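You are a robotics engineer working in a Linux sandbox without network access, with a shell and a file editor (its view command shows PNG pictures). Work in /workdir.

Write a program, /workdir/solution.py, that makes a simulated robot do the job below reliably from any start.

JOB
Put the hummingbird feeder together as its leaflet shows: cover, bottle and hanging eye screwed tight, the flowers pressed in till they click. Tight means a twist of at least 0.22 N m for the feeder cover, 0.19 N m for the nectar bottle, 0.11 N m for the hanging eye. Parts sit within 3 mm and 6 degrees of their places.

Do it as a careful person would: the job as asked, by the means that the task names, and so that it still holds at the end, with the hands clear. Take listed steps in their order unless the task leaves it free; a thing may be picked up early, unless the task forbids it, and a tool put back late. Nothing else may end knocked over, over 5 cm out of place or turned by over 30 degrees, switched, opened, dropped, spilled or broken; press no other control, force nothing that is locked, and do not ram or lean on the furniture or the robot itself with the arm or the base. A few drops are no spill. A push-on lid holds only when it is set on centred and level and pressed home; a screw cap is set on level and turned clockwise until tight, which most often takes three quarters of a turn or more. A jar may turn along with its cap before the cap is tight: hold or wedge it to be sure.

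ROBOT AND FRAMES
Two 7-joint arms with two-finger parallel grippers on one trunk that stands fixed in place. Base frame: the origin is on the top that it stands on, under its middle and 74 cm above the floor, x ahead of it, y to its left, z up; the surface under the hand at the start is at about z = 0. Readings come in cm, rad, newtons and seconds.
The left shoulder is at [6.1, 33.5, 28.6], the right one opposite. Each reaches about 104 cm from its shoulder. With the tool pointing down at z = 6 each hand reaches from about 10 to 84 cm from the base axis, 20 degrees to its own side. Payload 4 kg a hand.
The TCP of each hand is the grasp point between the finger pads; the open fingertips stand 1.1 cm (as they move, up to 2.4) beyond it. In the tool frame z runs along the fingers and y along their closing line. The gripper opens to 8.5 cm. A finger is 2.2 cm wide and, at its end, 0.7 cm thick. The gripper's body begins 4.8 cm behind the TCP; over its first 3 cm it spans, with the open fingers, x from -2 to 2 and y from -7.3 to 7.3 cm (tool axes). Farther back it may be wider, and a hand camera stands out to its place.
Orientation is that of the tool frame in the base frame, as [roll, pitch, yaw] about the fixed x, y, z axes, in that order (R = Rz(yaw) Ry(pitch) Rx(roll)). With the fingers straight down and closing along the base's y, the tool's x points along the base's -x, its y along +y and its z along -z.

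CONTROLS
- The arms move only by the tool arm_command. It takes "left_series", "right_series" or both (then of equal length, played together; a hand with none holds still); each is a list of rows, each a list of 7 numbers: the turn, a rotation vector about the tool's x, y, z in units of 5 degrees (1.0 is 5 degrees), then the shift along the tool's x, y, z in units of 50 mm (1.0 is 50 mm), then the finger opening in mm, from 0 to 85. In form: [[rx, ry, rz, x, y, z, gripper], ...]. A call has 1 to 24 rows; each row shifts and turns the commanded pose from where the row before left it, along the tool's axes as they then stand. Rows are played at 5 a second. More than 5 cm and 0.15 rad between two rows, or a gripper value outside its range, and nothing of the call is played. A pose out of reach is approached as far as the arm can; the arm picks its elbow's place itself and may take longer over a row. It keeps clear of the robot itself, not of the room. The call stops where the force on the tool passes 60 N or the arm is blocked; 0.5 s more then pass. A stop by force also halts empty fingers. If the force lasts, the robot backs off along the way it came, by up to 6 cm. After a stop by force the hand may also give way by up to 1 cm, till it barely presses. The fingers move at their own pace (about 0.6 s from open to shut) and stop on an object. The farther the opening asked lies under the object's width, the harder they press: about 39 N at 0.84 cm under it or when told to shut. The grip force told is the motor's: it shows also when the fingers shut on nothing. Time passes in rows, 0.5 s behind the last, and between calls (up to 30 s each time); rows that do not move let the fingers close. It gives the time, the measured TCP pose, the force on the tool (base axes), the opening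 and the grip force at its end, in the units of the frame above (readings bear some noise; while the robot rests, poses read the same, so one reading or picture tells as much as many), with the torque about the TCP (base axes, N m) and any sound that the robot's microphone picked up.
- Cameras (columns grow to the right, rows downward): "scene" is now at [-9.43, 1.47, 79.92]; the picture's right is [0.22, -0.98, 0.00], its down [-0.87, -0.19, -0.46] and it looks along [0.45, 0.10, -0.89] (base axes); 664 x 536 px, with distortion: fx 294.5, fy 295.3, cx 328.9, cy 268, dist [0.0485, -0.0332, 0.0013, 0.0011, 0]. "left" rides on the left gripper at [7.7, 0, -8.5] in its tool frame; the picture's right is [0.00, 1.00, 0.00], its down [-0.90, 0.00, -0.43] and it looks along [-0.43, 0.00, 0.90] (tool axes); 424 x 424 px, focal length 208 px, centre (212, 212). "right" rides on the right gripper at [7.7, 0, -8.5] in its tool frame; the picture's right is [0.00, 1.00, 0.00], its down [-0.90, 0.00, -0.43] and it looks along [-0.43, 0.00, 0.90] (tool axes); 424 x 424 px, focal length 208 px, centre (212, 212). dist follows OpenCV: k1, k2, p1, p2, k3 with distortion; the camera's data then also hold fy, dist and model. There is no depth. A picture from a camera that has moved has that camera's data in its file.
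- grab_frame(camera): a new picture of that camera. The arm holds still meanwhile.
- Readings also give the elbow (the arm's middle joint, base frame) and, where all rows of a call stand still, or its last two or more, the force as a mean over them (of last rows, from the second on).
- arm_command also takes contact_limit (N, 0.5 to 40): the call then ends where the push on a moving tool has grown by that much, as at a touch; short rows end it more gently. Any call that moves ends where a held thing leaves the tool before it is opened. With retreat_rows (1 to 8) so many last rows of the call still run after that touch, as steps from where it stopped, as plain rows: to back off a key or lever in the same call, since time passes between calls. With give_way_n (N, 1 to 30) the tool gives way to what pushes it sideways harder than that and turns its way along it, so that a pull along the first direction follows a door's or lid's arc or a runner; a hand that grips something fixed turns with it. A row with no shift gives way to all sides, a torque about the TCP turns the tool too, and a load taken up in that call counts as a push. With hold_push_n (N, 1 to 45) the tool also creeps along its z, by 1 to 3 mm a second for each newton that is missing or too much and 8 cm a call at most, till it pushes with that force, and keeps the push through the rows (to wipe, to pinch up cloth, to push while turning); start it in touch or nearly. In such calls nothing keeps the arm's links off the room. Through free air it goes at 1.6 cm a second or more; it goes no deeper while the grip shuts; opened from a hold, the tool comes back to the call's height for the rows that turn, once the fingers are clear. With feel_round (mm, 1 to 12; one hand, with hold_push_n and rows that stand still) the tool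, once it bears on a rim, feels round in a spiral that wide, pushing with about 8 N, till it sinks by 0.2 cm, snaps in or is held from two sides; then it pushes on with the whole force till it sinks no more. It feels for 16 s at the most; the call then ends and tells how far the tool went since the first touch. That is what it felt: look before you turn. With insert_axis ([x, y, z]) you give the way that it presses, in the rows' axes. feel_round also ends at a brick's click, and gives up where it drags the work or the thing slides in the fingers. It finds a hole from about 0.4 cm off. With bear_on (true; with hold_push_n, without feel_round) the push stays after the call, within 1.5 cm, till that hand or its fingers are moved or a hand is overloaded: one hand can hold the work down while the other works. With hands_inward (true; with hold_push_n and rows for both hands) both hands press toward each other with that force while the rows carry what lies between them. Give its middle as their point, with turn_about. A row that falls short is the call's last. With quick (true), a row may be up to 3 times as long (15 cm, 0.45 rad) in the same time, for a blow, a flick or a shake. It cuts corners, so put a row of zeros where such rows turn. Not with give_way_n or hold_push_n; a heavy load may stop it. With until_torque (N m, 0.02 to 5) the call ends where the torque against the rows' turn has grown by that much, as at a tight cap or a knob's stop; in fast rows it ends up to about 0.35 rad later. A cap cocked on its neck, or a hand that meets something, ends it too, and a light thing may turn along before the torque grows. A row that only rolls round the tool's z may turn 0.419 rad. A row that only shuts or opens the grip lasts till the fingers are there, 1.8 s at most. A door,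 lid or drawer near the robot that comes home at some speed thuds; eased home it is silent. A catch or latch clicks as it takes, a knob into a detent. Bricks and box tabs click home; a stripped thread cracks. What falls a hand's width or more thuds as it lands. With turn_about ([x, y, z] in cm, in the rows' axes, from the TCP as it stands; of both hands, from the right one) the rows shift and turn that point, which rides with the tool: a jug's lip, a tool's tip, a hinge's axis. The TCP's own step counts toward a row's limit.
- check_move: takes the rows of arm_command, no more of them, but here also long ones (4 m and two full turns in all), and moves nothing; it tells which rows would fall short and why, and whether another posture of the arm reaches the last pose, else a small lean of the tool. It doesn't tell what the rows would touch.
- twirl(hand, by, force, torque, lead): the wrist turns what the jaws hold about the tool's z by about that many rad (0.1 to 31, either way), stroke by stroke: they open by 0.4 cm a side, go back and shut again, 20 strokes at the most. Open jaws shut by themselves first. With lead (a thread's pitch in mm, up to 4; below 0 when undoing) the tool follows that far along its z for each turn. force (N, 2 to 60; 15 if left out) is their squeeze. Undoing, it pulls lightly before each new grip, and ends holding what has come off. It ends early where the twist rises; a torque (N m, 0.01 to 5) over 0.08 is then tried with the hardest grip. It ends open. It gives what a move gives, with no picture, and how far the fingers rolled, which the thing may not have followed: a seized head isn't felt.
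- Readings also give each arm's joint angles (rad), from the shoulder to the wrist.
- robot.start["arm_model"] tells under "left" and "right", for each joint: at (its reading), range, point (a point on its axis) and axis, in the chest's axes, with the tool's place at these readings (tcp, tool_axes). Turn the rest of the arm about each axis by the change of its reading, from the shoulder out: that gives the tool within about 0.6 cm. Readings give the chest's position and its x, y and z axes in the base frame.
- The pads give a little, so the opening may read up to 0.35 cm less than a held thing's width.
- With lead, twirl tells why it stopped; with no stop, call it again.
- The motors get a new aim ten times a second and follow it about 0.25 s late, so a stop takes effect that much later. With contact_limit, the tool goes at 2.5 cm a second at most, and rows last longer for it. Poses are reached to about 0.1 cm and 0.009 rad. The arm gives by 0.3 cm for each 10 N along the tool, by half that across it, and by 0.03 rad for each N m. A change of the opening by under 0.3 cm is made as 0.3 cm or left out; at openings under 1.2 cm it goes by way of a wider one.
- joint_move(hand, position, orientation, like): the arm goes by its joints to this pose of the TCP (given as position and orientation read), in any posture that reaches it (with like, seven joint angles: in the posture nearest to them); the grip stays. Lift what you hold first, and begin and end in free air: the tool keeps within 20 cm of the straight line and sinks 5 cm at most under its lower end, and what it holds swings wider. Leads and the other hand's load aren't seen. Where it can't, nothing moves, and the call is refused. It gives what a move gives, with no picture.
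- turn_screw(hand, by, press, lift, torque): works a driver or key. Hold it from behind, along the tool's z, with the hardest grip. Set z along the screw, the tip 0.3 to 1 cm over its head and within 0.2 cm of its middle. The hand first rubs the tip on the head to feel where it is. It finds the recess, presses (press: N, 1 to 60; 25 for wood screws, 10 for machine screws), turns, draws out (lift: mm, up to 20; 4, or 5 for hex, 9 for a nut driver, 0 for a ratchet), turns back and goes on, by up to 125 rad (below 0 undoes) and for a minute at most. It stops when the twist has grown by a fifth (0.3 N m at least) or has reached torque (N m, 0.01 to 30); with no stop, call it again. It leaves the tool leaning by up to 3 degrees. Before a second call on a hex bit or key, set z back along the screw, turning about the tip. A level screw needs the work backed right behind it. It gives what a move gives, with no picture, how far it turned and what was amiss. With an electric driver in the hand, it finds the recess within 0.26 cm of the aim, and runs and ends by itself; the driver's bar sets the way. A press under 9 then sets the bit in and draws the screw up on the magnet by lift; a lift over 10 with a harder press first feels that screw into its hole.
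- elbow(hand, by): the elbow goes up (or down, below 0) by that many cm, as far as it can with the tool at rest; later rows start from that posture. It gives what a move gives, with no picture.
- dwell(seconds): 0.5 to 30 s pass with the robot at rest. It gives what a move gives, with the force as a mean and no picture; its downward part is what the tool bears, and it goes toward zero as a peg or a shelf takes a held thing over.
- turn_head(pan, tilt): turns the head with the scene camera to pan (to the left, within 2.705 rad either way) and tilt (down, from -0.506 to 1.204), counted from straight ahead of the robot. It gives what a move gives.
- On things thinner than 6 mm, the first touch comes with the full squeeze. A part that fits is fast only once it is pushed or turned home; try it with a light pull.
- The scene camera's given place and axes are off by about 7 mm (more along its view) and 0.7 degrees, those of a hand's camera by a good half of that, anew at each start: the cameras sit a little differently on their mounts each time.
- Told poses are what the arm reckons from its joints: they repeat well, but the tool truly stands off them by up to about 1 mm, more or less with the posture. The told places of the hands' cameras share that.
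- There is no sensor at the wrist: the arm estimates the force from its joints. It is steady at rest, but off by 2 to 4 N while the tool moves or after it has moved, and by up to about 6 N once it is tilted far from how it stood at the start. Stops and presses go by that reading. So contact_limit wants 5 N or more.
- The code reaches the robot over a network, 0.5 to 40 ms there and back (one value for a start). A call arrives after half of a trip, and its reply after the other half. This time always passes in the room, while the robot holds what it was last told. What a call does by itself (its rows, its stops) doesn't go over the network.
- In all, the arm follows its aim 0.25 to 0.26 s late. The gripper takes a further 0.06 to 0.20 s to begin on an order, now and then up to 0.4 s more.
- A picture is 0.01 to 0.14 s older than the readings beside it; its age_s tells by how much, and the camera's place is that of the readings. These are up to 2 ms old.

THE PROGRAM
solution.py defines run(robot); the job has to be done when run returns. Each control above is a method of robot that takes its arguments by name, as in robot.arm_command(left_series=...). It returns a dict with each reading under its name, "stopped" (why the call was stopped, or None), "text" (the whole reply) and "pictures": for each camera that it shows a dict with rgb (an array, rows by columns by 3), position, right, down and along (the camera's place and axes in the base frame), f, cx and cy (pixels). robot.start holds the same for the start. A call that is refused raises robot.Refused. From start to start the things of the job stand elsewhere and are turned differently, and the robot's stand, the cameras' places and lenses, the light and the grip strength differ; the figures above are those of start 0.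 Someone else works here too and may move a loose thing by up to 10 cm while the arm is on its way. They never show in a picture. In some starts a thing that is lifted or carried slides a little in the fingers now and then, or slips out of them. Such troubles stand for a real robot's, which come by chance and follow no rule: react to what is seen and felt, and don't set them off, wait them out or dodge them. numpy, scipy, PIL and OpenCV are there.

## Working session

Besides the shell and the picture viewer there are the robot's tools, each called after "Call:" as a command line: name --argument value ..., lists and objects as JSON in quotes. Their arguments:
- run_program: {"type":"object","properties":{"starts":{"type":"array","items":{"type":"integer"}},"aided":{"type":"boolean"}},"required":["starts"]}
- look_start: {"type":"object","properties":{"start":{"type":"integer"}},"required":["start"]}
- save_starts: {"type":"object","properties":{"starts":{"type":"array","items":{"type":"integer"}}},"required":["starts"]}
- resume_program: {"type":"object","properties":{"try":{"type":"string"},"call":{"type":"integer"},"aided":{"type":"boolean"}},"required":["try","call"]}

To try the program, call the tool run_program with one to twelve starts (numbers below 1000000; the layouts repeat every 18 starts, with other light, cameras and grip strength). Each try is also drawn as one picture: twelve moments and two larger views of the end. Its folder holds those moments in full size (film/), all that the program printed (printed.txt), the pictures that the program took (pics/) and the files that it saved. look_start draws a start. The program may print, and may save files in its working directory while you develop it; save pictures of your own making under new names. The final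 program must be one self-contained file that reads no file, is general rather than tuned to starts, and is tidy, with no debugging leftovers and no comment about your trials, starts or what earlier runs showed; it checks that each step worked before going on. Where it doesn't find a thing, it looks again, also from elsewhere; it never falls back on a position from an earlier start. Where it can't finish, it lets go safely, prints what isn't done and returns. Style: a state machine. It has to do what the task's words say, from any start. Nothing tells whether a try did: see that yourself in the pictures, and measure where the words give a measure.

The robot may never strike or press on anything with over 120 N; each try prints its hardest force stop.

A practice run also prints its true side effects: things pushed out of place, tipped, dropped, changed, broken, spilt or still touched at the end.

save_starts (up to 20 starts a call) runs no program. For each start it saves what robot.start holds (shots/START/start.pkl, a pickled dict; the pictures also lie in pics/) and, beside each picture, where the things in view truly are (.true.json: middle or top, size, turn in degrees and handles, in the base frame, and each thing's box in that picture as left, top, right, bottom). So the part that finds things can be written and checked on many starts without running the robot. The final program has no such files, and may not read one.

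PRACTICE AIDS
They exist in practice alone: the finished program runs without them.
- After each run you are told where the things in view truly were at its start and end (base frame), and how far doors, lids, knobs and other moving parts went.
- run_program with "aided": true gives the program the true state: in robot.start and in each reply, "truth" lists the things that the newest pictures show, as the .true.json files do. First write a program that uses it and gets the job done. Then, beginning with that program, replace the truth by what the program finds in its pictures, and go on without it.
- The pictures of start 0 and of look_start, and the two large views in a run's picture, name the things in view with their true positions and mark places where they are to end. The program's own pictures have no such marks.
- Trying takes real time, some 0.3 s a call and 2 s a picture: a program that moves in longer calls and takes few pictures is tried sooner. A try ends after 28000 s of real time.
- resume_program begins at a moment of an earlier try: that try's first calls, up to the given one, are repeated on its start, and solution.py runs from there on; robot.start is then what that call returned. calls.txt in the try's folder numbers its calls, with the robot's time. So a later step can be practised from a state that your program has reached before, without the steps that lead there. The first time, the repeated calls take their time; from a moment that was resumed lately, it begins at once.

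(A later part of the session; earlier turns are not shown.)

```bash
cd /workdir; cat src/d_finding.py
```

```text
# ---------------------------------------------------------------- the parts

@dataclass
class Rest:
    """A way in which a part can lie: its lean, a point on its axis and that point's height over the support,
    the inner and outer radius of the patch of colour that it then shows, and the turns worth trying."""
    lean: float
    anchor: float
    height: float
    band: tuple
    turns: np.ndarray = (0.0,)

    def pose(self, spot, support, turn):
        R = rot(UP * turn) @ rot([self.lean, 0, 0])
        return Pose(vec(*spot[:2], support + self.height) - R[:, 2] * self.anchor, R)


DOUBTFUL = 0.7
FIFTH_ROUND = np.arange(8) * TURN / 40
ALL_ROUND = np.arange(24) * TURN / 24


@dataclass(eq=False)
class Grasp:
    """A way to hold a part: at `height` on its axis, with the tool tilted from that axis and rolled round it.
    The point held lies `depth` behind the fingertips, `aside` of the pads' middle and `outward` of the axis."""
    height: float
    width: float
    opening: float
    tilt: float
    depth: float
    aside: float = 0.0
    cost: float = 0.0
    rolls: np.ndarray = tuple(ALL_ROUND)
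    outward: float = 0.0

    @property
    def release(self):
        return min(self.opening, self.width + 1.2)

    def tool(self, roll):
        """The tool's pose in the part's frame."""
        R = tool_axes(roll, self.tilt)
        return Pose(UP * self.height + R @ [self.aside, self.outward, self.depth - finger_tip(self.width)], R)


def both_ways(height, width, opening, *ways):
    """Grasps from rows of tilt, depth, aside and cost, with the camera on the high side or on the low side."""
    return [Grasp(height, width, opening, sign * tilt, depth, sign * aside, cost + 0.1 * (sign < 0))
            for tilt, depth, aside, cost in ways for sign in ((1, -1) if tilt else (1,))]


@dataclass(eq=False)
class Kind:
    """A kind of part. `profile` holds the top and the radius of each of its sections; a kind that `tips`
    may rest askew on an edge or turn between the fingers; `marks` are the colours that it is known by."""
    name: str
    shape: list
    colour: int
    profile: list
    rests: list
    grasps: list = ()
    least_score: float = 0.35
    tips: bool = True
    marks: tuple = range(HIDDEN)

    @property
    def length(self):
        return self.profile[-1][0]

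    @property
    def radius(self):
        return max(radius for _, radius in self.profile)

    @property
    def rims(self):
        """Points on the part's outside, in its own frame."""
        lows = [0] + [top for top, _ in self.profile]
        return np.vstack([heading(ALL_ROUND[::2]) * radius + UP * z for low, (top, radius) in zip(lows, self.profile)
                          for z in np.linspace(low, top, 2 + int((top - low) / 4))])


BASIN = Kind('nectar basin', BASIN_SHAPE, RED, [(0.6, 6.3), (3.4, 5.7)], [Rest(0, 2, 2, (0, 6.3))], tips=False)
RING = Kind('perch ring', RING_SHAPE, RED, [(1, 8.5)], [Rest(0, 0.7, 0.7, (5.7, 8.5), FIFTH_ROUND)],
            [Grasp(0.6, 0.72, 1.4, 0, 0.25, rolls=HOLE_ANGLES + TURN / 10 + side * np.pi / 2, outward=side * 8.15)
             for side in (1, -1)])
COVER = Kind('feeder cover', COVER_SHAPE, RED, [(1.4, 6.25), (3.4, 2.1)], [Rest(0, 1.2, 1.2, (0, 6.3), FIFTH_ROUND)],
             both_ways(2.6, 4.2, 6, (0, 0.85, 0, 0), (0.35, 0.6, 0.3, 2)))
FLOWER = Kind('flower', FLOWER_SHAPE, YELLOW, [(1.15, 0.35), (2.4, 1.25)],
              [Rest(0, 2.3, 2.3, (0, 0.6)), Rest(1.07, 0.6, 0.58, (0, 0.6), ALL_ROUND),
               Rest(np.pi / 2, 0.6, 1.2, (0, 0.6), ALL_ROUND), Rest(np.pi, 0.5, 1.9, (0, 0.6))],
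              both_ways(1.98, 2.45, 3.7, (0, 0.45, 0, 0), (0.3, 0.4, 0.6, 0.3), (0.55, 0.36, 0.68, 0.6),
                        (0.8, 0.33, 0.68, 1), (0.85, 0.35, -0.2, 1.5), (1.1, 0.45, 0, 1.5), (1.35, 0.6, 0, 2),
                        (1.57, 0.7, 0, 2), (1.95, 0.5, 0.2, 2.5), (2.35, 0.3, 0, 3))
              + both_ways(0.4, 0.68, 2, (2.35, 0.28, -0.35, 3.2)), 0.3, False)
BOTTLE = Kind('nectar bottle', BOTTLE_SHAPE, RED, [(2.2, 1.55), (13.25, 2.88), (16.7, 0.3)],
              [Rest(0, 13, 13, (0, 2.9)), Rest(np.pi / 2, 12.65, 2.85, (0, 1.2), ALL_ROUND)],
              both_ways(12.65, 5.75, 7.6, (0, 1.8, 0, 0))
              + [grasp for height, cost in ((8.2, 1), (6.6, 1.2), (10, 1.4)) for grasp in both_ways(
                  height, 5.65, 7.2, (1.1, 0.9, 0, cost), (1.33, 0.9, 0, cost + 0.1), (1.57, 0.9, 0, cost + 0.2))
                 + both_ways(height, 5.65, 7.2, (1.9, 0.9, 0, cost + 0.8))], 0.17)
MOAT = Kind('ant moat', MOAT_SHAPE, RED, [(2.2, 2.7)],
            [Rest(0, 1.6, 1.6, (0, 2.7)), Rest(1.48, 1.1, 2.6, (0, 2), ALL_ROUND), Rest(np.pi, 1.1, 1.1, (0, 2.7))],
            both_ways(1.5, 5.35, 6.8, (0, 0.9, 0, 0), (0.35, 0.8, 0.2, 0.4), (0.75, 0.7, 0.3, 1), (1.0, 0.7, 0.3, 1.5),
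                      (1.57, 0.9, 0, 2)) + both_ways(0.8, 5.1, 6.8, (2.35, 0.6, 0, 2.5)))
EYE = Kind('hanging eye', EYE_SHAPE, BRASS, [(1.9, 0.8), (4.8, 1.5)],
           [Rest(0, 2.4, 2.4, (0, 1.5), ALL_ROUND[:12]), Rest(1.76, 2.4, 0.7, (0, 2), ALL_ROUND)],
           [Grasp(3.3, 0.63, 4.2, tilt, 0.9 - abs(tilt), cost=abs(tilt), rolls=(0, np.pi)) for tilt in (0, 0.4, -0.4)]
           + both_ways(0.8, 1.58, 3.2, (1.57, 0.6, 0, 1), (1.4, 0.45, -0.1, 1.1), (1.76, 0.6, 0, 1.2),
                       (1.57, 0.4, 0, 1.5), (2.0, 0.35, 0, 2)), 0.5)
SLEEVE_FLOOR = 0.2
HOLDER = Kind('holder', HOLDER_SHAPE, WHITE, [(1.5, 2.1)], [Rest(0, 1.5, 1.5, (1.6, 2.2))], (), 0.15, False)
SLEEVE = Kind('sleeve', SLEEVE_SHAPE, WHITE, [(1.3, 0.95)], [Rest(0, 1.3, 1.3, (0, 0.9))], (), 0.15, False)


@dataclass(eq=False)
class Part:
    kind: Kind
    pose: Pose
    score: float = 0.0

    @property
    def middle(self):
        return self.pose.place(UP * self.kind.length / 2)

    @property
    def thing(self):
        return self.kind.shape, self.pose

    @property
    def blocks(self):
        """Upright cylinders that cover the part."""
        blocks, low, slope = [], 0, np.sin(self.pose.lean)
        for top, radius in self.kind.profile:
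            steps = np.linspace(low, top, 2 + int((top - low) * slope / radius))
            blocks += [block(point, point[2] + radius * slope, radius=radius) for point in self.pose.place(np.outer(steps, UP))]
            low = top
        return blocks


# ---------------------------------------------------------------- finding things

def mosaic(views, colour, xs, ys, height, known=()):
    """How well the level plane at this height matches the colour, where no known thing hides it."""
    grid = np.stack([*np.meshgrid(xs, ys, indexing='ij'), np.full((len(xs), len(ys)), height)], -1)
    total, count = np.zeros((2, len(xs), len(ys)))
    for view in views:
        pixels = view.project(grid)
        hidden = cv2.dilate((view.paint(known)[0] > 0).astype(np.float32), np.ones((3, 3)))
        seen = view.inside(pixels) * (1 - sample(hidden, pixels))
        total, count = total + seen * sample(view.colours[colour], pixels), count + seen
    return total / np.maximum(count, 1)


def spots(views, colour, band, height, area, known):
    """The places at which a round patch or a band of the colour stands out, the clearest first."""
    cell = 0.25
    xs, ys = (np.arange(low, high, cell) for low, high in zip(*area))
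    steps = np.arange(-int((band[1] + 1.6) / cell), int((band[1] + 1.6) / cell) + 1) * cell
    radii = np.hypot(*np.meshgrid(steps, steps))
    patch = (radii >= band[0]) & (radii <= band[1])
    border = ((radii > band[1] + 0.5) & (radii < band[1] + 1.6)) | (radii < band[0] - 0.7)
    response = cv2.filter2D(mosaic(views, colour, xs, ys, height, known), -1,
                            patch / patch.sum() - border / border.sum(), borderType=cv2.BORDER_CONSTANT)
    peaks = np.argwhere((response >= cv2.dilate(response, np.ones((9, 9)))) & (response > 0.06))
    return [vec(xs[i], ys[j]) for i, j in sorted(peaks, key=lambda peak: -response[tuple(peak)])]


def clearest(views, part, count):
    """The views that show most of the part."""
    def worth(view):
        pixels = view.project(part.pose.place(part.kind.rims))
        columns, rows = np.clip(pixels, 0, view.size - 1).astype(int).T
        return np.mean(view.inside(pixels) & ~view.blind[rows, columns]) ** 2 / np.linalg.norm(view.pose.p - part.middle)
    return [view for view in sorted(views, key=worth, reverse=True)[:count] if worth(view) > 0.003]


def likeness(thing, views, others=(), marks=range(HIDDEN), unseen=0.0):
    """How well the views show the thing's colours where they should be: 1 is perfect."""
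    results = [view.contrast([thing, *others]) for view in views]
    means = [np.average([result[colour][0] for result in results if colour in result],
                        weights=[result[colour][1] for result in results if colour in result])
             for colour in marks if any(colour in result for result in results)]
    return (np.mean(means) + np.min(means)) / 2 if means else unseen


class Table:
    """The board, what is fixed on it, and the zones round it that the arms keep out of."""

    def __init__(self, views):
        xs, ys = np.arange(0, 75, 0.25), np.arange(-50, 75, 0.25)
        teal = mosaic(views, TEAL, xs, ys, BOARD_TOP)
        inner, outer = (cv2.boxFilter(teal, -1, tuple((8 * (BOARD_HALF[::-1] + rim) + 1).astype(int)), normalize=False,
                                      borderType=cv2.BORDER_CONSTANT) for rim in (0, 1))
        i, j = np.unravel_index((2 * inner - outer).argmax(), teal.shape)
        self.board, share = fit(BOARD_SHAPE, Pose(vec(xs[i], ys[j], BOARD_TOP), np.eye(3)), [1, 1, *[1e-3] * 4], views)
        if share < 0.05:
            raise Setback('the board is not in sight')
        self.leaflet, _ = fit(LEAFLET_SHAPE, self.board.moved(vec(17.7, 0, -BOARD_TOP)), [0.1, 3, *[1e-3] * 4], views,
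                              reaches=(30, 20, 10, 5, 3))
        self.holder = Part(HOLDER, self.board.moved(vec(11.5, -30, 0)))
        self.sleeves = [Part(SLEEVE, self.board.moved(vec(-7.05, 12.5 + 5 * k, 0))) for k in range(5)]
        x, y = self.board.p[:2]
        self.surroundings = [block((x, y + 50), 11.5, (19, 13.3)), block((x + 8, y - 47), 4.5, (12, 11)),
                             block((x - 11.9, y - 44), 3.3, (4.6, 6.5))]
        self.surroundings += [block(self.leaflet.p + [z / 2 + 10, 0, 0], z + 3, (10, 21)) for z in range(0, 27, 3)]
        self.blocks = self.surroundings + [block((x, y), BOARD_TOP, BOARD_HALF), block((x + 2.5, y - 31), 2.5, radius=0.3)]

    def support(self, point, kind=None):
        """The height of what bears a part at this point."""
        if kind is FLOWER and any(flat_distance(point, sleeve.middle) < 0.5 for sleeve in self.sleeves):
            return BOARD_TOP + SLEEVE_FLOOR
        return BOARD_TOP if (np.abs(point[:2] - self.board.p[:2]) < BOARD_HALF).all() else TABLE_TOP

    def is_open(self, spot):
        return clearance(np.array([[*spot[:2], 1.0, 0.0]]), self.surroundings) > 0


def measure(part, views, table, others=(), reaches=(8, 5, 3, 2)):
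    """Fits the part near its pose; it is taken to rest flat wherever the pictures agree with that."""
    kind = part.kind
    rest = min(kind.rests, key=lambda rest: abs(rest.lean - part.pose.lean))
    shape, to_anchor = shifted(kind.shape, -UP * rest.anchor), Pose(UP * rest.anchor, np.eye(3))
    start = part.pose @ to_anchor
    across = np.cross(UP, start.axis) if 0.5 < rest.lean < 2.5 else start.R[:, 0]
    flat = rest.pose(start.p, table.support(start.p, kind), bearing(across)) @ to_anchor
    firm_spread = [2, 2, 0.03, 0.005, 0.005, 0.5]
    loose, share = fit(shape, flat, [2, 2, 0.6, 0.2, 0.2, 0.5] if kind.tips else firm_spread, views, others,
                       start if kind.tips else flat, reaches=reaches)
    flat = Pose(vec(*loose.p[:2], table.support(loose.p, kind) + rest.height), flat.R)
    firm, firm_share = fit(shape, flat, firm_spread, views, others, loose, reaches=(4, 3, 2))
    pose, share = (loose, share) if kind.tips and share > firm_share + 0.08 else (firm, firm_share)
    pose = pose @ to_anchor.inverse()
    return Part(kind, pose, likeness((kind.shape, pose), views, others, kind.marks) * (0.5 + share / 2))


def search(kind, views, table, known, area, count=6):
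    """The parts of this kind that the views show in the area, the clearest first."""
    found, scenery = [], [part.thing for part in known] + [(LEAFLET_SHAPE, table.leaflet)]
    for rest in kind.rests:
        height = rest.height + 0.6 + 0.5 * kind.radius * np.sin(rest.lean)
        for spot in list(filter(table.is_open, spots(views, kind.colour, rest.band, height, area, scenery)))[:count]:
            guesses = [Part(kind, rest.pose(spot, table.support(spot, kind), turn)) for turn in rest.turns]
            near = clearest(views, guesses[0], 3)
            others = [part.thing for part in known if flat_distance(part.middle, spot) < 22]
            guesses.sort(key=lambda guess: -likeness(guess.thing, near[:2], others))
            found += [measure(guess, near, table, others) for guess in guesses[:2] if near]
    found = sorted((part for part in found if part.score > DOUBTFUL * kind.least_score),
                   key=lambda part: 0.03 * part.pose.lean - part.score)
    return [part for k, part in enumerate(found)
            if all(flat_distance(part.middle, better.middle) > 1.5 * kind.radius for better in found[:k])]


def around(point, reach):
    return point[:2] - reach, point[:2] + reach
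```

```bash
cd /workdir; cat src/e_scene.py
```

```text
# ---------------------------------------------------------------- the feeder and what lies about

@dataclass
class Joint:
    """Where a part sits on the feeder: the height of its foot over the basin's when it is set on and when it is
    home, how much higher it stops if it misses, how far off it may be, the turns that take it home, and the
    share of its contour that pictures have to confirm for it to count as there."""
    set_on: float
    home: float
    entry: float
    play: float
    turns: float = 0.0
    least_share: float = 0.42


JOINTS = {RING: Joint(0.6, 0.6, 2.8, 0.15),
          COVER: Joint(2.9, 2.4, 0.5, 0.14, 1.0, 0.62),
          FLOWER: Joint(2.6, 2.6, 1.2, 0.0),
          BOTTLE: Joint(4.55, 3.85, 1.25, 0.14, 2.3),
          MOAT: Joint(17.1, 17.1, 3.45, 0.13),
          EYE: Joint(19.9, 19.3, 0.65, 0.12, 6.0, 0.3)}
STACK = RING, COVER, BOTTLE, MOAT, EYE
WHOLE_TABLE = (0, -50), (67, 66)


@dataclass(eq=False)
class Seat:
    """A place to put a part: a point of its axis (`anchor`) goes to `offset` in the carrier's frame."""
    carrier: Part
    offset: np.ndarray
    entry: float = 0.0
    play: float = 0.0
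    lean: float = 0.0
    anchor: float = 0.0
    hole: int = None

    @property
    def azimuths(self):
        return ALL_ROUND + (0 if self.hole is None else bearing(self.carrier.pose.R @ self.offset))

    def tool(self, held, azimuth):
        """The tool's pose that puts a part here which has the pose `held` in the tool's frame."""
        tilt = np.arctan2(held.axis[0], -held.axis[2])
        R = tool_axes(azimuth, tilt - np.sign(tilt) * self.lean)
        if self.lean == 0:
            R = rot(np.cross(R @ held.axis, UP)) @ R
        return Pose(self.carrier.pose.place(self.offset) - R @ held.place(UP * self.anchor), R)


class Scene:
    """What is known of the things on the table. `mounted` tells for each kind of part on the feeder how many
    turns it has been given, `flowers` for each filled hole whether its flower is pressed home."""

    def __init__(self):
        self.table = None
        self.feeder = None
        self.mounted = {}
        self.tight = set()
        self.flowers = {}
        self.loose = []

    def blocks(self, without=None):
        if self.feeder is None:
            return [block((30, 0), 18, (40, 90))] + [block((58 + z / 2, 0), z + 7, (10, 90)) for z in (14, 21)]
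        parts = [self.feeder, self.table.holder, *self.table.sleeves, *self.loose]
        parts += [self.on_feeder(FLOWER, hole) for hole in self.flowers]
        return self.table.blocks + [b for part in parts if part is not without for b in part.blocks]

    def things(self, near, without=None):
        """What else may show in a picture of this place."""
        parts = [self.feeder, self.table.holder, *self.table.sleeves, *self.loose]
        return [part.thing for part in parts
                if part is not without and flat_distance(part.middle, near) < 9 + part.kind.radius + part.middle[2]]

    def height(self, kind):
        joint = JOINTS[kind]
        turns = joint.turns if kind in self.tight else self.mounted.get(kind, 0)
        return np.interp(turns, (0, joint.turns), (joint.set_on, joint.home))

    def seat(self, kind, hole=None):
        joint = JOINTS[kind]
        beside = 0 if hole is None else heading(HOLE_ANGLES[hole]) * HOLE_RING
        return Seat(self.feeder, UP * self.height(kind) + beside, joint.entry, joint.play, hole=hole)

    def on_feeder(self, kind, hole=None):
        return Part(kind, self.feeder.pose @ Pose(self.seat(kind, hole).offset, np.eye(3)))

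    def feeder_kind(self, without=None):
        """The basin with what is on it so far."""
        shape, profile = list(BASIN_SHAPE), list(BASIN.profile)
        lid = sum((HOLE_SHAPES[hole] for hole in range(5) if hole not in self.flowers), LID_SHAPE)
        bottle = [(HIDDEN, points) for _, points in GLASS_SHAPE] + CAP_SHAPE + STUD_SHAPE * (MOAT not in self.mounted)
        for kind, pieces in zip(STACK, (HOOPS_SHAPE, lid, bottle, MOAT_SHAPE, [(HIDDEN, EYE_SHAPE[0][1])])):
            if kind in self.mounted and kind is not without:
                shape += shifted(pieces, UP * self.height(kind))
                profile += [(self.height(kind) + top, radius) for top, radius in kind.profile]
        for hole in self.flowers if without is not FLOWER else ():
            shape += shifted(BLOSSOM_SHAPE, self.seat(FLOWER, hole).offset)
        turns = np.arange(40) * TURN / 40 if 0 < len(self.flowers) < 5 else FIFTH_ROUND
        rest = Rest(0, 2, 2, (0, max(radius for _, radius in profile)), turns if COVER in self.mounted else (0.0,))
        return Kind('feeder', shape, RED, sorted(profile), [rest], (), 0.25, False, (RED,))

    def mount(self, kind, turns=0.0):
        """Notes that the part is on the feeder and has been given so many turns, or with None that it is not."""
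        self.mounted = {other: given for other, given in {**self.mounted, kind: turns}.items() if given is not None}
        self.feeder.kind = self.feeder_kind()

    def plant(self, hole, pressed):
        """Notes that the hole holds a flower, or with None that it does not."""
        self.flowers = {other: state for other, state in {**self.flowers, hole: pressed}.items() if state is not None}
        self.feeder.kind = self.feeder_kind()

    def relocate(self, part, views):
        """Brings the pose of a part, the feeder or a fixture up to date; tells how far it has moved."""
        others, turns = self.things(part.middle, part), [0.0]
        if part is self.feeder:
            turns = wrap(np.array(part.kind.rests[0].turns), TURN if 0 < len(self.flowers) < 5 else TURN / 5)
        turn = max(turns, key=lambda turn: likeness((part.kind.shape, part.pose.turned(UP * turn)), views, others)
                   - 0.02 * abs(turn))
        found = measure(Part(part.kind, part.pose.turned(UP * turn)), views, self.table, others)
        found.score = min(found.score, likeness(found.thing, views[-1:], others, part.kind.marks, unseen=1))
        if found.score < max(part.kind.least_score, 0.6 * part.score) and part.kind not in (HOLDER, SLEEVE):
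            known = [other for other in [self.feeder, *self.loose] if other is not part]
            for rival in search(part.kind, views[-1:], self.table, known, around(part.middle, 20), 3)[:1]:
                found = rival if rival.score > max(found.score + 0.1, part.kind.least_score) else found
        if found.score < DOUBTFUL * part.kind.least_score:
            raise Setback(f'the {part.kind.name} is not where it was')
        moved = np.linalg.norm(found.middle - part.middle) + 2 * np.linalg.norm(found.pose.axis - part.pose.axis)
        part.pose, part.score = found.pose, found.score
        return moved

    def find_mounted(self, kind, views):
        """The part as the views show it in its seat, or None if it isn't there."""
        guess, others = self.on_feeder(kind).pose, [(self.feeder_kind(kind).shape, self.feeder.pose)]
        shape = CAP_SHAPE if kind is BOTTLE else kind.shape
        guesses = [guess.turned(UP * turn) for turn in ((0.0,) if kind is COVER else kind.rests[0].turns)]
        guess = max(guesses, key=lambda pose: likeness((shape, pose), views, others))
        pose, share = fit(shape, guess, [0.06, 0.06, 0.2, 0.015, 0.015, 0.3], views, others)
        return Part(kind, pose, share) if share > JOINTS[kind].least_share else None

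    def read_feeder(self, views):
        """Corrects what is noted of the feeder: its top part may have fallen off, or the next one into its seat."""
        self.relocate(self.feeder, views)
        for kind in STACK[max(len(self.mounted) - 1, 0):len(self.mounted) + 1]:
            if kind not in self.tight:
                self.mount(kind, self.mounted.get(kind, 0.0) if self.find_mounted(kind, views) else None)
            if kind not in self.tight and (kind not in self.mounted or JOINTS[kind].turns):
                break
        others = [(self.feeder_kind(FLOWER).shape, self.feeder.pose)]
        for hole in [hole for hole in range(5) if COVER in self.tight and not self.flowers.get(hole)]:
            blossom = BLOSSOM_SHAPE, self.on_feeder(FLOWER, hole).pose
            seen = [view.contrast([blossom, *others]).get(YELLOW, (0, 0)) for view in views]
            shown = [contrast for contrast, pixels in seen if pixels > 20]
            if shown:
                self.plant(hole, False if max(shown) > 0.1 else None)

    def find_feeder(self, views):
        self.table = Table(views)
        feeders = search(self.feeder.kind, views, self.table, [], around(self.feeder.middle, 18), 3)
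        if not feeders:
            raise Setback('the feeder is not in sight')
        self.feeder.pose = min(feeders, key=lambda found: flat_distance(found.middle, self.feeder.middle)).pose

    def take_stock(self, views):
        """Finds the parts that are still to go on the feeder; tells whether all of them were seen clearly."""
        self.loose = []
        wanted = {kind: 5 - len(self.flowers) if kind is FLOWER else int(kind not in self.mounted)
                  for kind in (*STACK, FLOWER)}
        for kind, count in wanted.items():
            if count:
                known = [self.feeder, *self.loose]
                self.loose += search(kind, views, self.table, known, WHOLE_TABLE, 5 + 2 * count)[:count]
        return sum(part.score > part.kind.least_score for part in self.loose) == sum(wanted.values())

    def in_way_of_ring(self):
        return [part for part in self.loose if part.kind is not RING
                and flat_distance(part.pose.place(part.kind.rims), self.feeder.middle).min() < RING.radius + 0.3]

    def stands(self, part):
        """Seats away from the feeder in which a part of this kind stands upright."""
        if part.kind is BOTTLE:
            return [Seat(self.table.holder, 0 * UP, 1.5, 0.25)]
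        if part.kind is FLOWER:
            return [Seat(sleeve, SLEEVE_FLOOR * UP, 1.1, 0.12) for sleeve in self.table.sleeves[1:] if all(
                flat_distance(other.middle, sleeve.middle) > (1 if other is part else other.kind.radius + 2.5)
                for other in [self.feeder, *self.loose])]
        return self.free_spots(part, part.kind.rests[0])

    def beds(self, part):
        """Seats in which a part of this kind lies on its side."""
        return [seat for rest in part.kind.rests if 0.5 < rest.lean < 2.5 for seat in self.free_spots(part, rest)]

    def free_spots(self, part, rest):
        """The two roomiest places on the board, for the part at this rest."""
        board, kind = self.table.board, part.kind
        grid = corners(np.arange(-8, 9, 2), np.arange(-26, 27, 2), (0,))
        blocks = [b for b in self.blocks(part) if b[5] > BOARD_TOP] + [block(self.feeder.middle, 9, radius=9)]
        spheres = np.c_[board.place(grid) + [0, 0, 0.1], np.zeros(len(grid))][:, None]
        room = np.minimum(clearance(spheres + [0, 0, 99, 0], [(*b[:5], 200) for b in blocks]),
                          (BOARD_HALF - np.abs(grid[:, :2])).min(1)) - max(kind.radius, np.sin(rest.lean) * kind.length / 2)
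        first = room.argmax()
        second = np.where(flat_distance(grid, grid[first]) > 12, room, -9).argmax()
        anchor = kind.length / 2 if rest.lean else 0
        height = rest.height + (anchor - rest.anchor) * np.cos(rest.lean) + 0.25
        return [Seat(Part(None, board), grid[k] + UP * height, lean=rest.lean, anchor=anchor)
                for k in (first, second) if room[k] > 0.5]
```

```bash
cd /workdir; cat src/f_hands.py
```

```text
# ---------------------------------------------------------------- taking, putting, pressing and screwing

CARRY_HEIGHT = 5.0
LOOK_OFFSETS = vec(-3.5, 0, -7), vec(0, 0, -7), vec(2, 0, -5.5), vec(0, 0, -4.5)
CLOSE_LOOK = vec(0, 0, -2.8)
TIGHT_TORQUE = 0.45


@dataclass
class Plan:
    cost: float
    arm: Arm
    part: Part
    grasp: Grasp
    roll: float
    seats: list = ()

    @property
    def tool(self):
        return self.part.pose @ self.grasp.tool(self.roll)


@dataclass
class Hold:
    """A part in a hand, with its pose in the tool's frame."""
    arm: Arm
    part: Part
    grasp: Grasp
    pose: Pose
    view: View = None

    @property
    def thing(self):
        return self.part.kind.shape, self.arm.pose @ self.pose


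def load_of(kind, held):
    return np.c_[held.place(kind.rims), np.zeros(len(kind.rims))]


def backed(pose, offset):
    return pose @ Pose(offset, np.eye(3))


def search_pattern(step, toward, count=30):
    """Offsets round a guess, nearest first, reaching farther along the line of sight than across it."""
    grid = np.array([(i + j % 2 / 2, j * 0.87) for i in range(-6, 7) for j in range(-3, 4)]) * step
    grid = grid[np.argsort(np.hypot(grid[:, 0], 1.7 * grid[:, 1]))][:count]
    return np.outer(grid[:, 0], heading(toward)) + np.outer(grid[:, 1], heading(toward + np.pi / 2))


class Hands:
    """The two arms. One works at a time while the other is parked."""

    def __init__(self, robot, scene):
        self.link, self.scene = Link(robot), scene
        self.arms = [Arm(self.link, side, scene.blocks) for side in ('left', 'right')]
        self.arms[0].other, self.arms[1].other = self.arms[::-1]
        self.hold = None
        self.failures = []

    # ---- looking

    def view_from(self, arm, poses, costs=0):
        """A picture from the cheapest of the poses that the arm gets to."""
        arm.other.park()
        arm.opening = 8.5
        costs = costs + arm.rate(poses, self.scene.blocks(), 8.5)
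        for k in [k for k in np.argsort(costs)[:4] if np.isfinite(costs[k])]:
            try:
                arm.travel(poses[k])
                return [arm.look()]
            except NoWay:
                continue
        return []

    def view_of(self, arm, point, distance, azimuth, tilts=(0, 0.3)):
        """A picture of the point from about this side, with the tool at the first of the two tilts if it can be."""
        turned = np.abs(wrap(ALL_ROUND - azimuth))
        poses = [backed(Pose(point, tool_axes(side, tilt)), vec(-1, 0, -distance)) for tilt in tilts for side in ALL_ROUND]
        return self.view_from(arm, poses, 2 * np.r_[turned, turned + 1])

    def views_of_feeder(self, kind=None):
        """Pictures of the feeder from two sides, or of one of the parts on it."""
        arm, scene = min(self.arms, key=lambda arm: arm.is_parked), self.scene
        top = scene.on_feeder(kind).middle if kind else scene.feeder.pose.place(UP * max(scene.feeder.kind.length, 9))
        first, tilts = bearing(arm.pose.R[:, 0]), (-0.45, -0.3) if BOTTLE in scene.mounted else (0, 0.3)
        return [view for turn in (0, 2.2) for view in self.view_of(arm, top, 11, first + turn, tilts)]

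    # ---- planning

    @contextmanager
    def trying(self, arm, tool):
        """Notes the tool's pose if what is done there fails, so that other poses are preferred from then on."""
        try:
            yield
        except Setback:
            self.failures.append((arm, tool))
            raise

    def distrust(self, arm, tools):
        return np.array([sum(other is arm and np.linalg.norm(tool.p - failed.p) < 2.5
                             and np.trace(tool.R @ failed.R.T) > 2.9 for other, failed in self.failures)
                         for tool in tools])

    def ways_down(self, arm, kind, grasp, held, seats, blocks, margin=0.1):
        """Costs, seats and azimuths at which the arm can put a part down and leave it, the cheapest first."""
        ways = [(seat, azimuth) for seat in seats for azimuth in seat.azimuths]
        tools = [seat.tool(held, azimuth) for seat, azimuth in ways]
        costs = arm.rate(tools, blocks, grasp.release, margin=margin) + self.distrust(arm, tools)
        free = np.flatnonzero(np.isfinite(costs))
        if len(free):
            hovers = [tools[k].moved(UP * (ways[k][0].entry + 2.2)) for k in free]
            costs[free] += arm.rate(hovers, blocks, grasp.width, load_of(kind, held), margin)
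            retreats = [backed(tools[k], LOOK_OFFSETS[3]) for k in free]
            costs[free] += 0.3 * arm.rate(retreats, blocks, grasp.release, margin=margin)
        return [(costs[k], *ways[k]) for k in np.argsort(costs) if np.isfinite(costs[k])]

    def ways_to_grip(self, arm, part, grasp, blocks):
        """Plans to reach the part with this grasp, the cheapest first."""
        tools = [part.pose @ grasp.tool(roll) for roll in grasp.rolls]
        costs = arm.rate(tools, blocks, grasp.opening) + self.distrust(arm, tools)
        if np.isfinite(costs).any():
            for poses in ([backed(tool, LOOK_OFFSETS[3]) for tool in tools], [tool.moved(4 * UP) for tool in tools]):
                costs += 0.3 * arm.rate(poses, blocks, grasp.opening)
        costs += [4 * abs(tool.R[2, 1]) + 0.04 * np.linalg.norm(rotvec(tool.R @ arm.pose.R.T)) for tool in tools]
        costs += grasp.cost + 0.25 * arm.is_parked
        return [Plan(costs[k], arm, part, grasp, grasp.rolls[k]) for k in np.argsort(costs)[:3] if np.isfinite(costs[k])]

    def plans(self, part, seats):
        """Plans to take the part to one of the seats, the cheapest first."""
        plans, blocks = [], self.scene.blocks(part)
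        for grasp in sorted(part.kind.grasps, key=lambda grasp: grasp.cost):
            if not seats or (plans and grasp.cost > plans[0].cost):
                break
            for arm in self.arms:
                grips = self.ways_to_grip(arm, part, grasp, blocks)
                downs = grips and self.ways_down(arm, part.kind, grasp, grasp.tool(0).inverse(), seats, blocks)
                plans += [replace(plan, cost=plan.cost + downs[0][0], seats=seats) for plan in grips if downs]
            plans.sort(key=lambda plan: plan.cost)
        return plans

    # ---- taking

    def approach(self, plans, then=()):
        """Brings a hand over the part by the first plan that has a free way; gives that plan and a picture."""
        for plan in plans[:6]:
            arm, tool = plan.arm, plan.tool
            arm.other.park()
            arm.opening = plan.grasp.opening
            lookouts = [backed(tool, offset) for offset in LOOK_OFFSETS]
            costs = arm.rate(lookouts, self.scene.blocks(), arm.opening) + 0.4 * np.arange(len(lookouts))
            try:
                if np.isfinite(costs).any():
                    arm.travel(lookouts[costs.argmin()], [backed(tool, CLOSE_LOOK), tool, *map(tool.moved, then)])
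                    if arm.can_play([tool]):
                        return plan, arm.look()
            except NoWay:
                pass
            self.failures.append((arm, tool))
        raise Setback('no arm gets to the part')

    def close_on(self, plan, tool):
        """Lowers the open fingers round the part and shuts them."""
        arm = plan.arm
        arm.settle(backed(tool, CLOSE_LOOK), 0.08)
        if arm.touch(tool, 8, 0.4) and np.linalg.norm(arm.pose.p - tool.p) > 0.35:
            raise Setback(f'the fingers met something at the {plan.part.kind.name}')
        arm.settle(tool)
        arm.set_opening(0)
        if abs(arm.gap - plan.grasp.width + 0.05) > 0.4:
            missed = f'the fingers shut to {arm.gap} cm at the {plan.part.kind.name}'
            arm.set_opening(plan.grasp.opening)
            raise Setback(missed)

    def take(self, plans):
        """Picks the part up. Gives the plan that was used, or None if the part turns out to lie otherwise."""
        plan, view = self.approach(plans, [4 * UP])
        arm, part, views = plan.arm, plan.part, [view]
        for closer in (True, False):
            tool = plan.tool
            if self.scene.relocate(part, views) > 1.0:
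                return None
            plan.roll = min(plan.grasp.rolls if part.kind is RING or len(plan.grasp.rolls) == 2 else np.arange(360) * TURN / 360,
                            key=lambda roll: -np.trace((part.pose @ plan.grasp.tool(roll)).R @ tool.R.T))
            if closer:
                arm.go(backed(plan.tool, CLOSE_LOOK))
                views.append(arm.look())
        if not np.isfinite(arm.rate([plan.tool], self.scene.blocks(part), arm.opening - 0.4, margin=-0.1)[0]):
            return None
        with self.trying(arm, plan.tool):
            self.close_on(plan, plan.tool)
        self.scene.loose.remove(part)
        self.hold = Hold(arm, part, plan.grasp, plan.grasp.tool(plan.roll).inverse())
        arm.load = load_of(part.kind, self.hold.pose)
        arm.shift(UP * max(CARRY_HEIGHT - part.pose.place(part.kind.rims)[:, 2].min(), 3), 1.5)
        self.look_at_held(0.1 if part.kind.tips and part.pose.lean > 0.2 else 0.015)
        return plan

    def look_at_held(self, tipping=0.015):
        """Finds how the part sits between the fingers, where it may have slid; gives the rest of the picture."""
        hold = self.hold
        view, kind, grasp = hold.arm.look(), hold.part.kind, hold.grasp
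        pinch = Pose(hold.pose.inverse().place([-grasp.aside, 0, finger_tip(grasp.width) - grasp.depth]), np.eye(3))
        shape, prior = shifted(kind.shape, -pinch.p), view.tool @ hold.pose @ pinch
        across, others = view.tool.R[:, 1], self.scene.things(prior.p)
        axes = block_diag(*(np.c_[unit(np.cross(across, along)), across, along] for along in (UP, prior.axis)))
        firm, firm_share = fit(shape, prior, [0.1, 0.03, 0.04, 0.005, tipping, 0.15], [view], others,
                               axes=axes, reaches=(7, 4, 3, 2))
        slid, share = fit(shape, prior, [0.15, 0.04, 0.4, 0.005, 0.2 if kind.tips else tipping, 0.15], [view], others,
                          axes=axes, reaches=(22, 14, 8, 5, 3, 2))
        firm_seen, slid_seen = (len(view.contour([(shape, pose), *others])[0]) for pose in (firm, slid))
        has_slid = (share - 0.4) * slid_seen > (firm_share - 0.28) * firm_seen + 8 and share > 0.6
        hold.pose = view.tool.inverse() @ (slid if has_slid else firm) @ pinch.inverse()
        hold.view, hold.arm.load = view, load_of(kind, hold.pose)
        return view.without(hold.thing)

    # ---- putting

    def carry(self, seats):
        """Takes the held part to just above one of the seats; gives the seat and the tool's pose there."""
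        hold, scene = self.hold, self.scene
        arm, facing = hold.arm, bearing(np.cross(UP, hold.arm.pose.R[:, 1]))
        for _ in range(3):
            ways = self.ways_down(arm, hold.part.kind, hold.grasp, hold.pose, seats, scene.blocks(), -0.1)
            for _, seat, azimuth in sorted(ways, key=lambda way: way[0] + 0.1 * abs(wrap(way[2] - facing)))[:6]:
                tool = seat.tool(hold.pose, azimuth)
                hover = tool.moved(UP * (seat.entry + 2.2))
                try:
                    arm.travel(self.lookout(seat, hover), [hover, tool])
                    if arm.can_play([hover, tool]):
                        break
                except NoWay:
                    pass
                self.failures.append((arm, tool))
            else:
                raise Setback(f'no way to put the {hold.part.kind.name} down')
            if seat.carrier.kind is None:
                return seat, tool
            views = [self.look_at_held()]
            if scene.relocate(seat.carrier, views) < 1.5:
                arm.go(seat.tool(hold.pose, azimuth).moved(UP * (seat.entry + 1.6)))
                if scene.relocate(seat.carrier, views + [self.look_at_held()]) < 0.6:
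                    return seat, seat.tool(hold.pose, azimuth)
        raise Setback(f'the {seat.carrier.kind.name} keeps moving')

    def lookout(self, seat, hover):
        """The pose near `hover` from which the held part hides least of the seat's carrier."""
        hold = self.hold
        if seat.carrier.kind is None:
            return hover
        shifts = [1.5 * UP] + [heading(angle) * way + UP * (1.5 + way / 5) for way in (4, 8, 13) for angle in ALL_ROUND[::3]]
        poses = [hover.moved(shift) for shift in shifts]
        costs = hold.arm.rate(poses, self.scene.blocks(), hold.grasp.width, hold.arm.load)
        for k in np.flatnonzero(np.isfinite(costs)):
            things = [seat.carrier.thing, (hold.part.kind.shape, poses[k] @ hold.pose)]
            _, _, colours = hold.view.carried_to(poses[k]).contour(things)
            costs[k] += 0.06 * np.linalg.norm(shifts[k]) - np.log(3 + np.bincount(colours, minlength=HIDDEN)).sum()
        return poses[costs.argmin()] if np.isfinite(costs).any() else hover

    def lower_into(self, seat, tool):
        """Lowers the held part until it rests in the seat; where it stops on the rim, feels for the way in."""
        arm = self.hold.arm
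        toward = bearing(self.hold.view.pose.p - (tool @ self.hold.pose).p)
        for offset in search_pattern(seat.play, toward):
            above = tool.moved(offset + UP * (seat.entry + 0.45))
            arm.settle(above)
            touched = arm.touch(above.moved(-UP * (seat.entry + 2)), step=0.2)
            height = arm.pose.p[2] - tool.p[2]
            if not touched:
                raise Setback(f'the {self.hold.part.kind.name} found no support')
            if height < max(seat.entry - 1.3, 0.55 * seat.entry) or not seat.entry:
                return
            arm.shift(UP * max(seat.entry + 0.45 - height, 0.3))
        raise Setback(f'the {self.hold.part.kind.name} does not go into its seat')

    def release(self):
        """Opens the fingers and draws the hand back; gives the part where it was left."""
        hold, self.hold = self.hold, None
        arm, left = hold.arm, Part(hold.part.kind, hold.thing[1])
        arm.load = NO_LOAD
        arm.set_opening(hold.grasp.release)
        arm.go(backed(arm.pose, LOOK_OFFSETS[3]), 1.5)
        return left

    def put_aside(self, seats):
        seat, tool = self.carry(seats)
        self.lower_into(seat, tool)
        self.scene.loose.append(self.release())

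    def let_go(self):
        """Puts the held part down on a free place or, failing that, on what is right beneath it."""
        part, arm = self.hold.part, self.hold.arm
        for _ in range(2):
            try:
                arm.shift(3 * UP)
                return self.put_aside(self.scene.stands(part) + self.scene.beds(part))
            except Setback:
                if not self.hold or arm.gap < 0.2:
                    return
        arm.touch(arm.pose.moved(-arm.pose.p[2] * UP), step=0.5)
        self.release()

    def press_in(self, seat, tool):
        """Presses the held flower into its hole; tells whether it was heard to click."""
        arm, clicks = self.hold.arm, self.link.clicks
        for offset in search_pattern(0.3, bearing(self.hold.view.pose.p - tool.p), 3):
            arm.settle(tool.moved(offset + UP * (seat.entry + 0.5)))
            if not arm.touch(tool.moved(offset - 0.5 * UP), step=0.2):
                raise Setback('the flower did not meet the cover')
            if arm.pose.p[2] - tool.p[2] > seat.entry - 0.3:
                arm.push(15, feel_round=4)
            if arm.pose.p[2] - tool.p[2] < seat.entry - 0.3:
                return self.press_till_click(arm, clicks, (16, 24))
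            arm.shift(UP * 0.6)
        raise Setback('the flower does not find its hole')

    def press_till_click(self, arm, clicks, forces):
        """Pushes ever harder until more clicks than these have been heard; tells whether they have."""
        for force in forces:
            if self.link.clicks == clicks:
                arm.push(force)
        return self.link.clicks > clicks

    def press_home(self, flower):
        """Presses a flower that stands in its hole with the shut fingertips."""
        fingertips = Grasp(FLOWER.length, 0, 0, 0, 0)
        plans = [plan for arm in self.arms for plan in self.ways_to_grip(arm, flower, fingertips, self.blocks_but(flower))]
        plan, _ = self.approach(sorted(plans, key=lambda plan: plan.cost))
        arm, clicks = plan.arm, self.link.clicks
        arm.settle(plan.tool.moved(1.8 * UP))
        arm.touch(plan.tool.moved(-0.4 * UP))
        home = self.press_till_click(arm, clicks, (16, 26, 36, 45)) or abs(arm.pose.p[2] - plan.tool.p[2]) < 0.2
        arm.shift(5 * UP)
        if not home:
            raise Setback('the flower does not click in')

    def blocks_but(self, part):
        """The obstacles without those that stand for a part on the feeder."""
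        return [b for b in self.scene.blocks()
                if b[5] < part.pose.p[2] + 1.45 or flat_distance(vec(*b[:2]), part.pose.p) > 0.5]

    # ---- screwing

    def grip_mounted(self, kind, blocks):
        """Grips a part that has been set on the feeder from above, and holds it upright; gives the arm."""
        scene, grasp = self.scene, kind.grasps[0]
        plans = [plan for arm in self.arms for plan in self.ways_to_grip(arm, scene.on_feeder(kind), grasp, blocks)]
        plan, view = self.approach(sorted(plans, key=lambda plan: plan.cost - 0.02 * min(
            flat_distance(plan.arm.chain.points[0], scene.feeder.middle), 40)))
        arm = plan.arm
        if scene.relocate(scene.feeder, [view]) > 1:
            raise Setback('the feeder has been moved')
        arm.go(Pose(backed(plan.tool, CLOSE_LOOK).p, arm.pose.R))
        views = [view, arm.look()]
        scene.relocate(scene.feeder, views)
        part = scene.find_mounted(kind, views)
        if not part:
            raise Setback(f'the {kind.name} is not on the feeder')
        tool = max((part.pose @ grasp.tool(roll) for roll in grasp.rolls), key=lambda pose: np.trace(pose.R @ arm.pose.R.T))
        with self.trying(arm, tool):
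            self.close_on(plan, tool)
        arm.settle(Pose(vec(*scene.feeder.pose.p[:2], tool.p[2]), tool_axes(bearing(tool.R[:, 0]))), 0.07)
        return arm

    def regrip(self, arm, kind, blocks):
        """Opens the fingers, rolls the hand back and grips again."""
        grasp = kind.grasps[0]
        place = vec(*arm.pose.p[:2], max(arm.pose.p[2], (self.scene.on_feeder(kind).pose @ grasp.tool(0)).p[2]))
        arm.set_opening(grasp.opening)
        back = -arm.roll_room(-TURN - 0.3, blocks)
        back = np.pi * (back // np.pi) if len(grasp.rolls) == 2 else back
        if back < 1:
            raise Setback(f'no room to turn the {kind.name}')
        arm.run(arm.roll_path(-back))
        arm.settle(Pose(place, tool_axes(bearing(arm.pose.R[:, 0]))), 0.07)
        arm.set_opening(0)
        if abs(arm.gap - grasp.width) > 0.45:
            raise Setback(f'the fingers missed the {kind.name}')

    def screw(self, kind):
        """Turns the part clockwise, stroke by stroke, until the twist stops the hand twice running. The push holds
        the basin by friction, and limits the twist to what makes the basin slip."""
        scene, needed, grasp = self.scene, JOINTS[kind].turns, kind.grasps[0]
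        blocks = self.blocks_but(scene.on_feeder(kind))
        arm, most, stalls = self.grip_mounted(kind, blocks), max(scene.mounted[kind], needed) + 1.5, 0
        while stalls < 2 or scene.mounted[kind] < 0.7 * needed:
            if stalls > 3 or scene.mounted[kind] > most:
                raise Setback(f'the {kind.name} ' + ('jams' if stalls else 'does not get tight'))
            if arm.roll_room(1.5, blocks) < 1.2:
                self.regrip(arm, kind, blocks)
            stroke, before = arm.roll_room(TURN + 0.3, blocks) - 0.3, bearing(arm.pose.R[:, 0])
            push = np.interp(scene.mounted[kind] + stroke / TURN - needed, (-0.5, 0, 1), (8, 11, 17))
            stopped = arm.play([arm.pose] * 2 + arm.roll_path(stroke), hold_push_n=push, until_torque=TIGHT_TORQUE)['stopped']
            gained = (before - bearing(arm.pose.R[:, 0]) + 0.1) % TURN - 0.1 if stopped else stroke
            stalls = (stalls + 1 if gained < 0.9 else 1) if stopped else 0
            scene.mount(kind, scene.mounted[kind] + gained / TURN)
            arm.ease_off()
        arm.set_opening(grasp.opening)
        arm.shift(UP * (kind.length - grasp.height + grasp.depth + 2))
```

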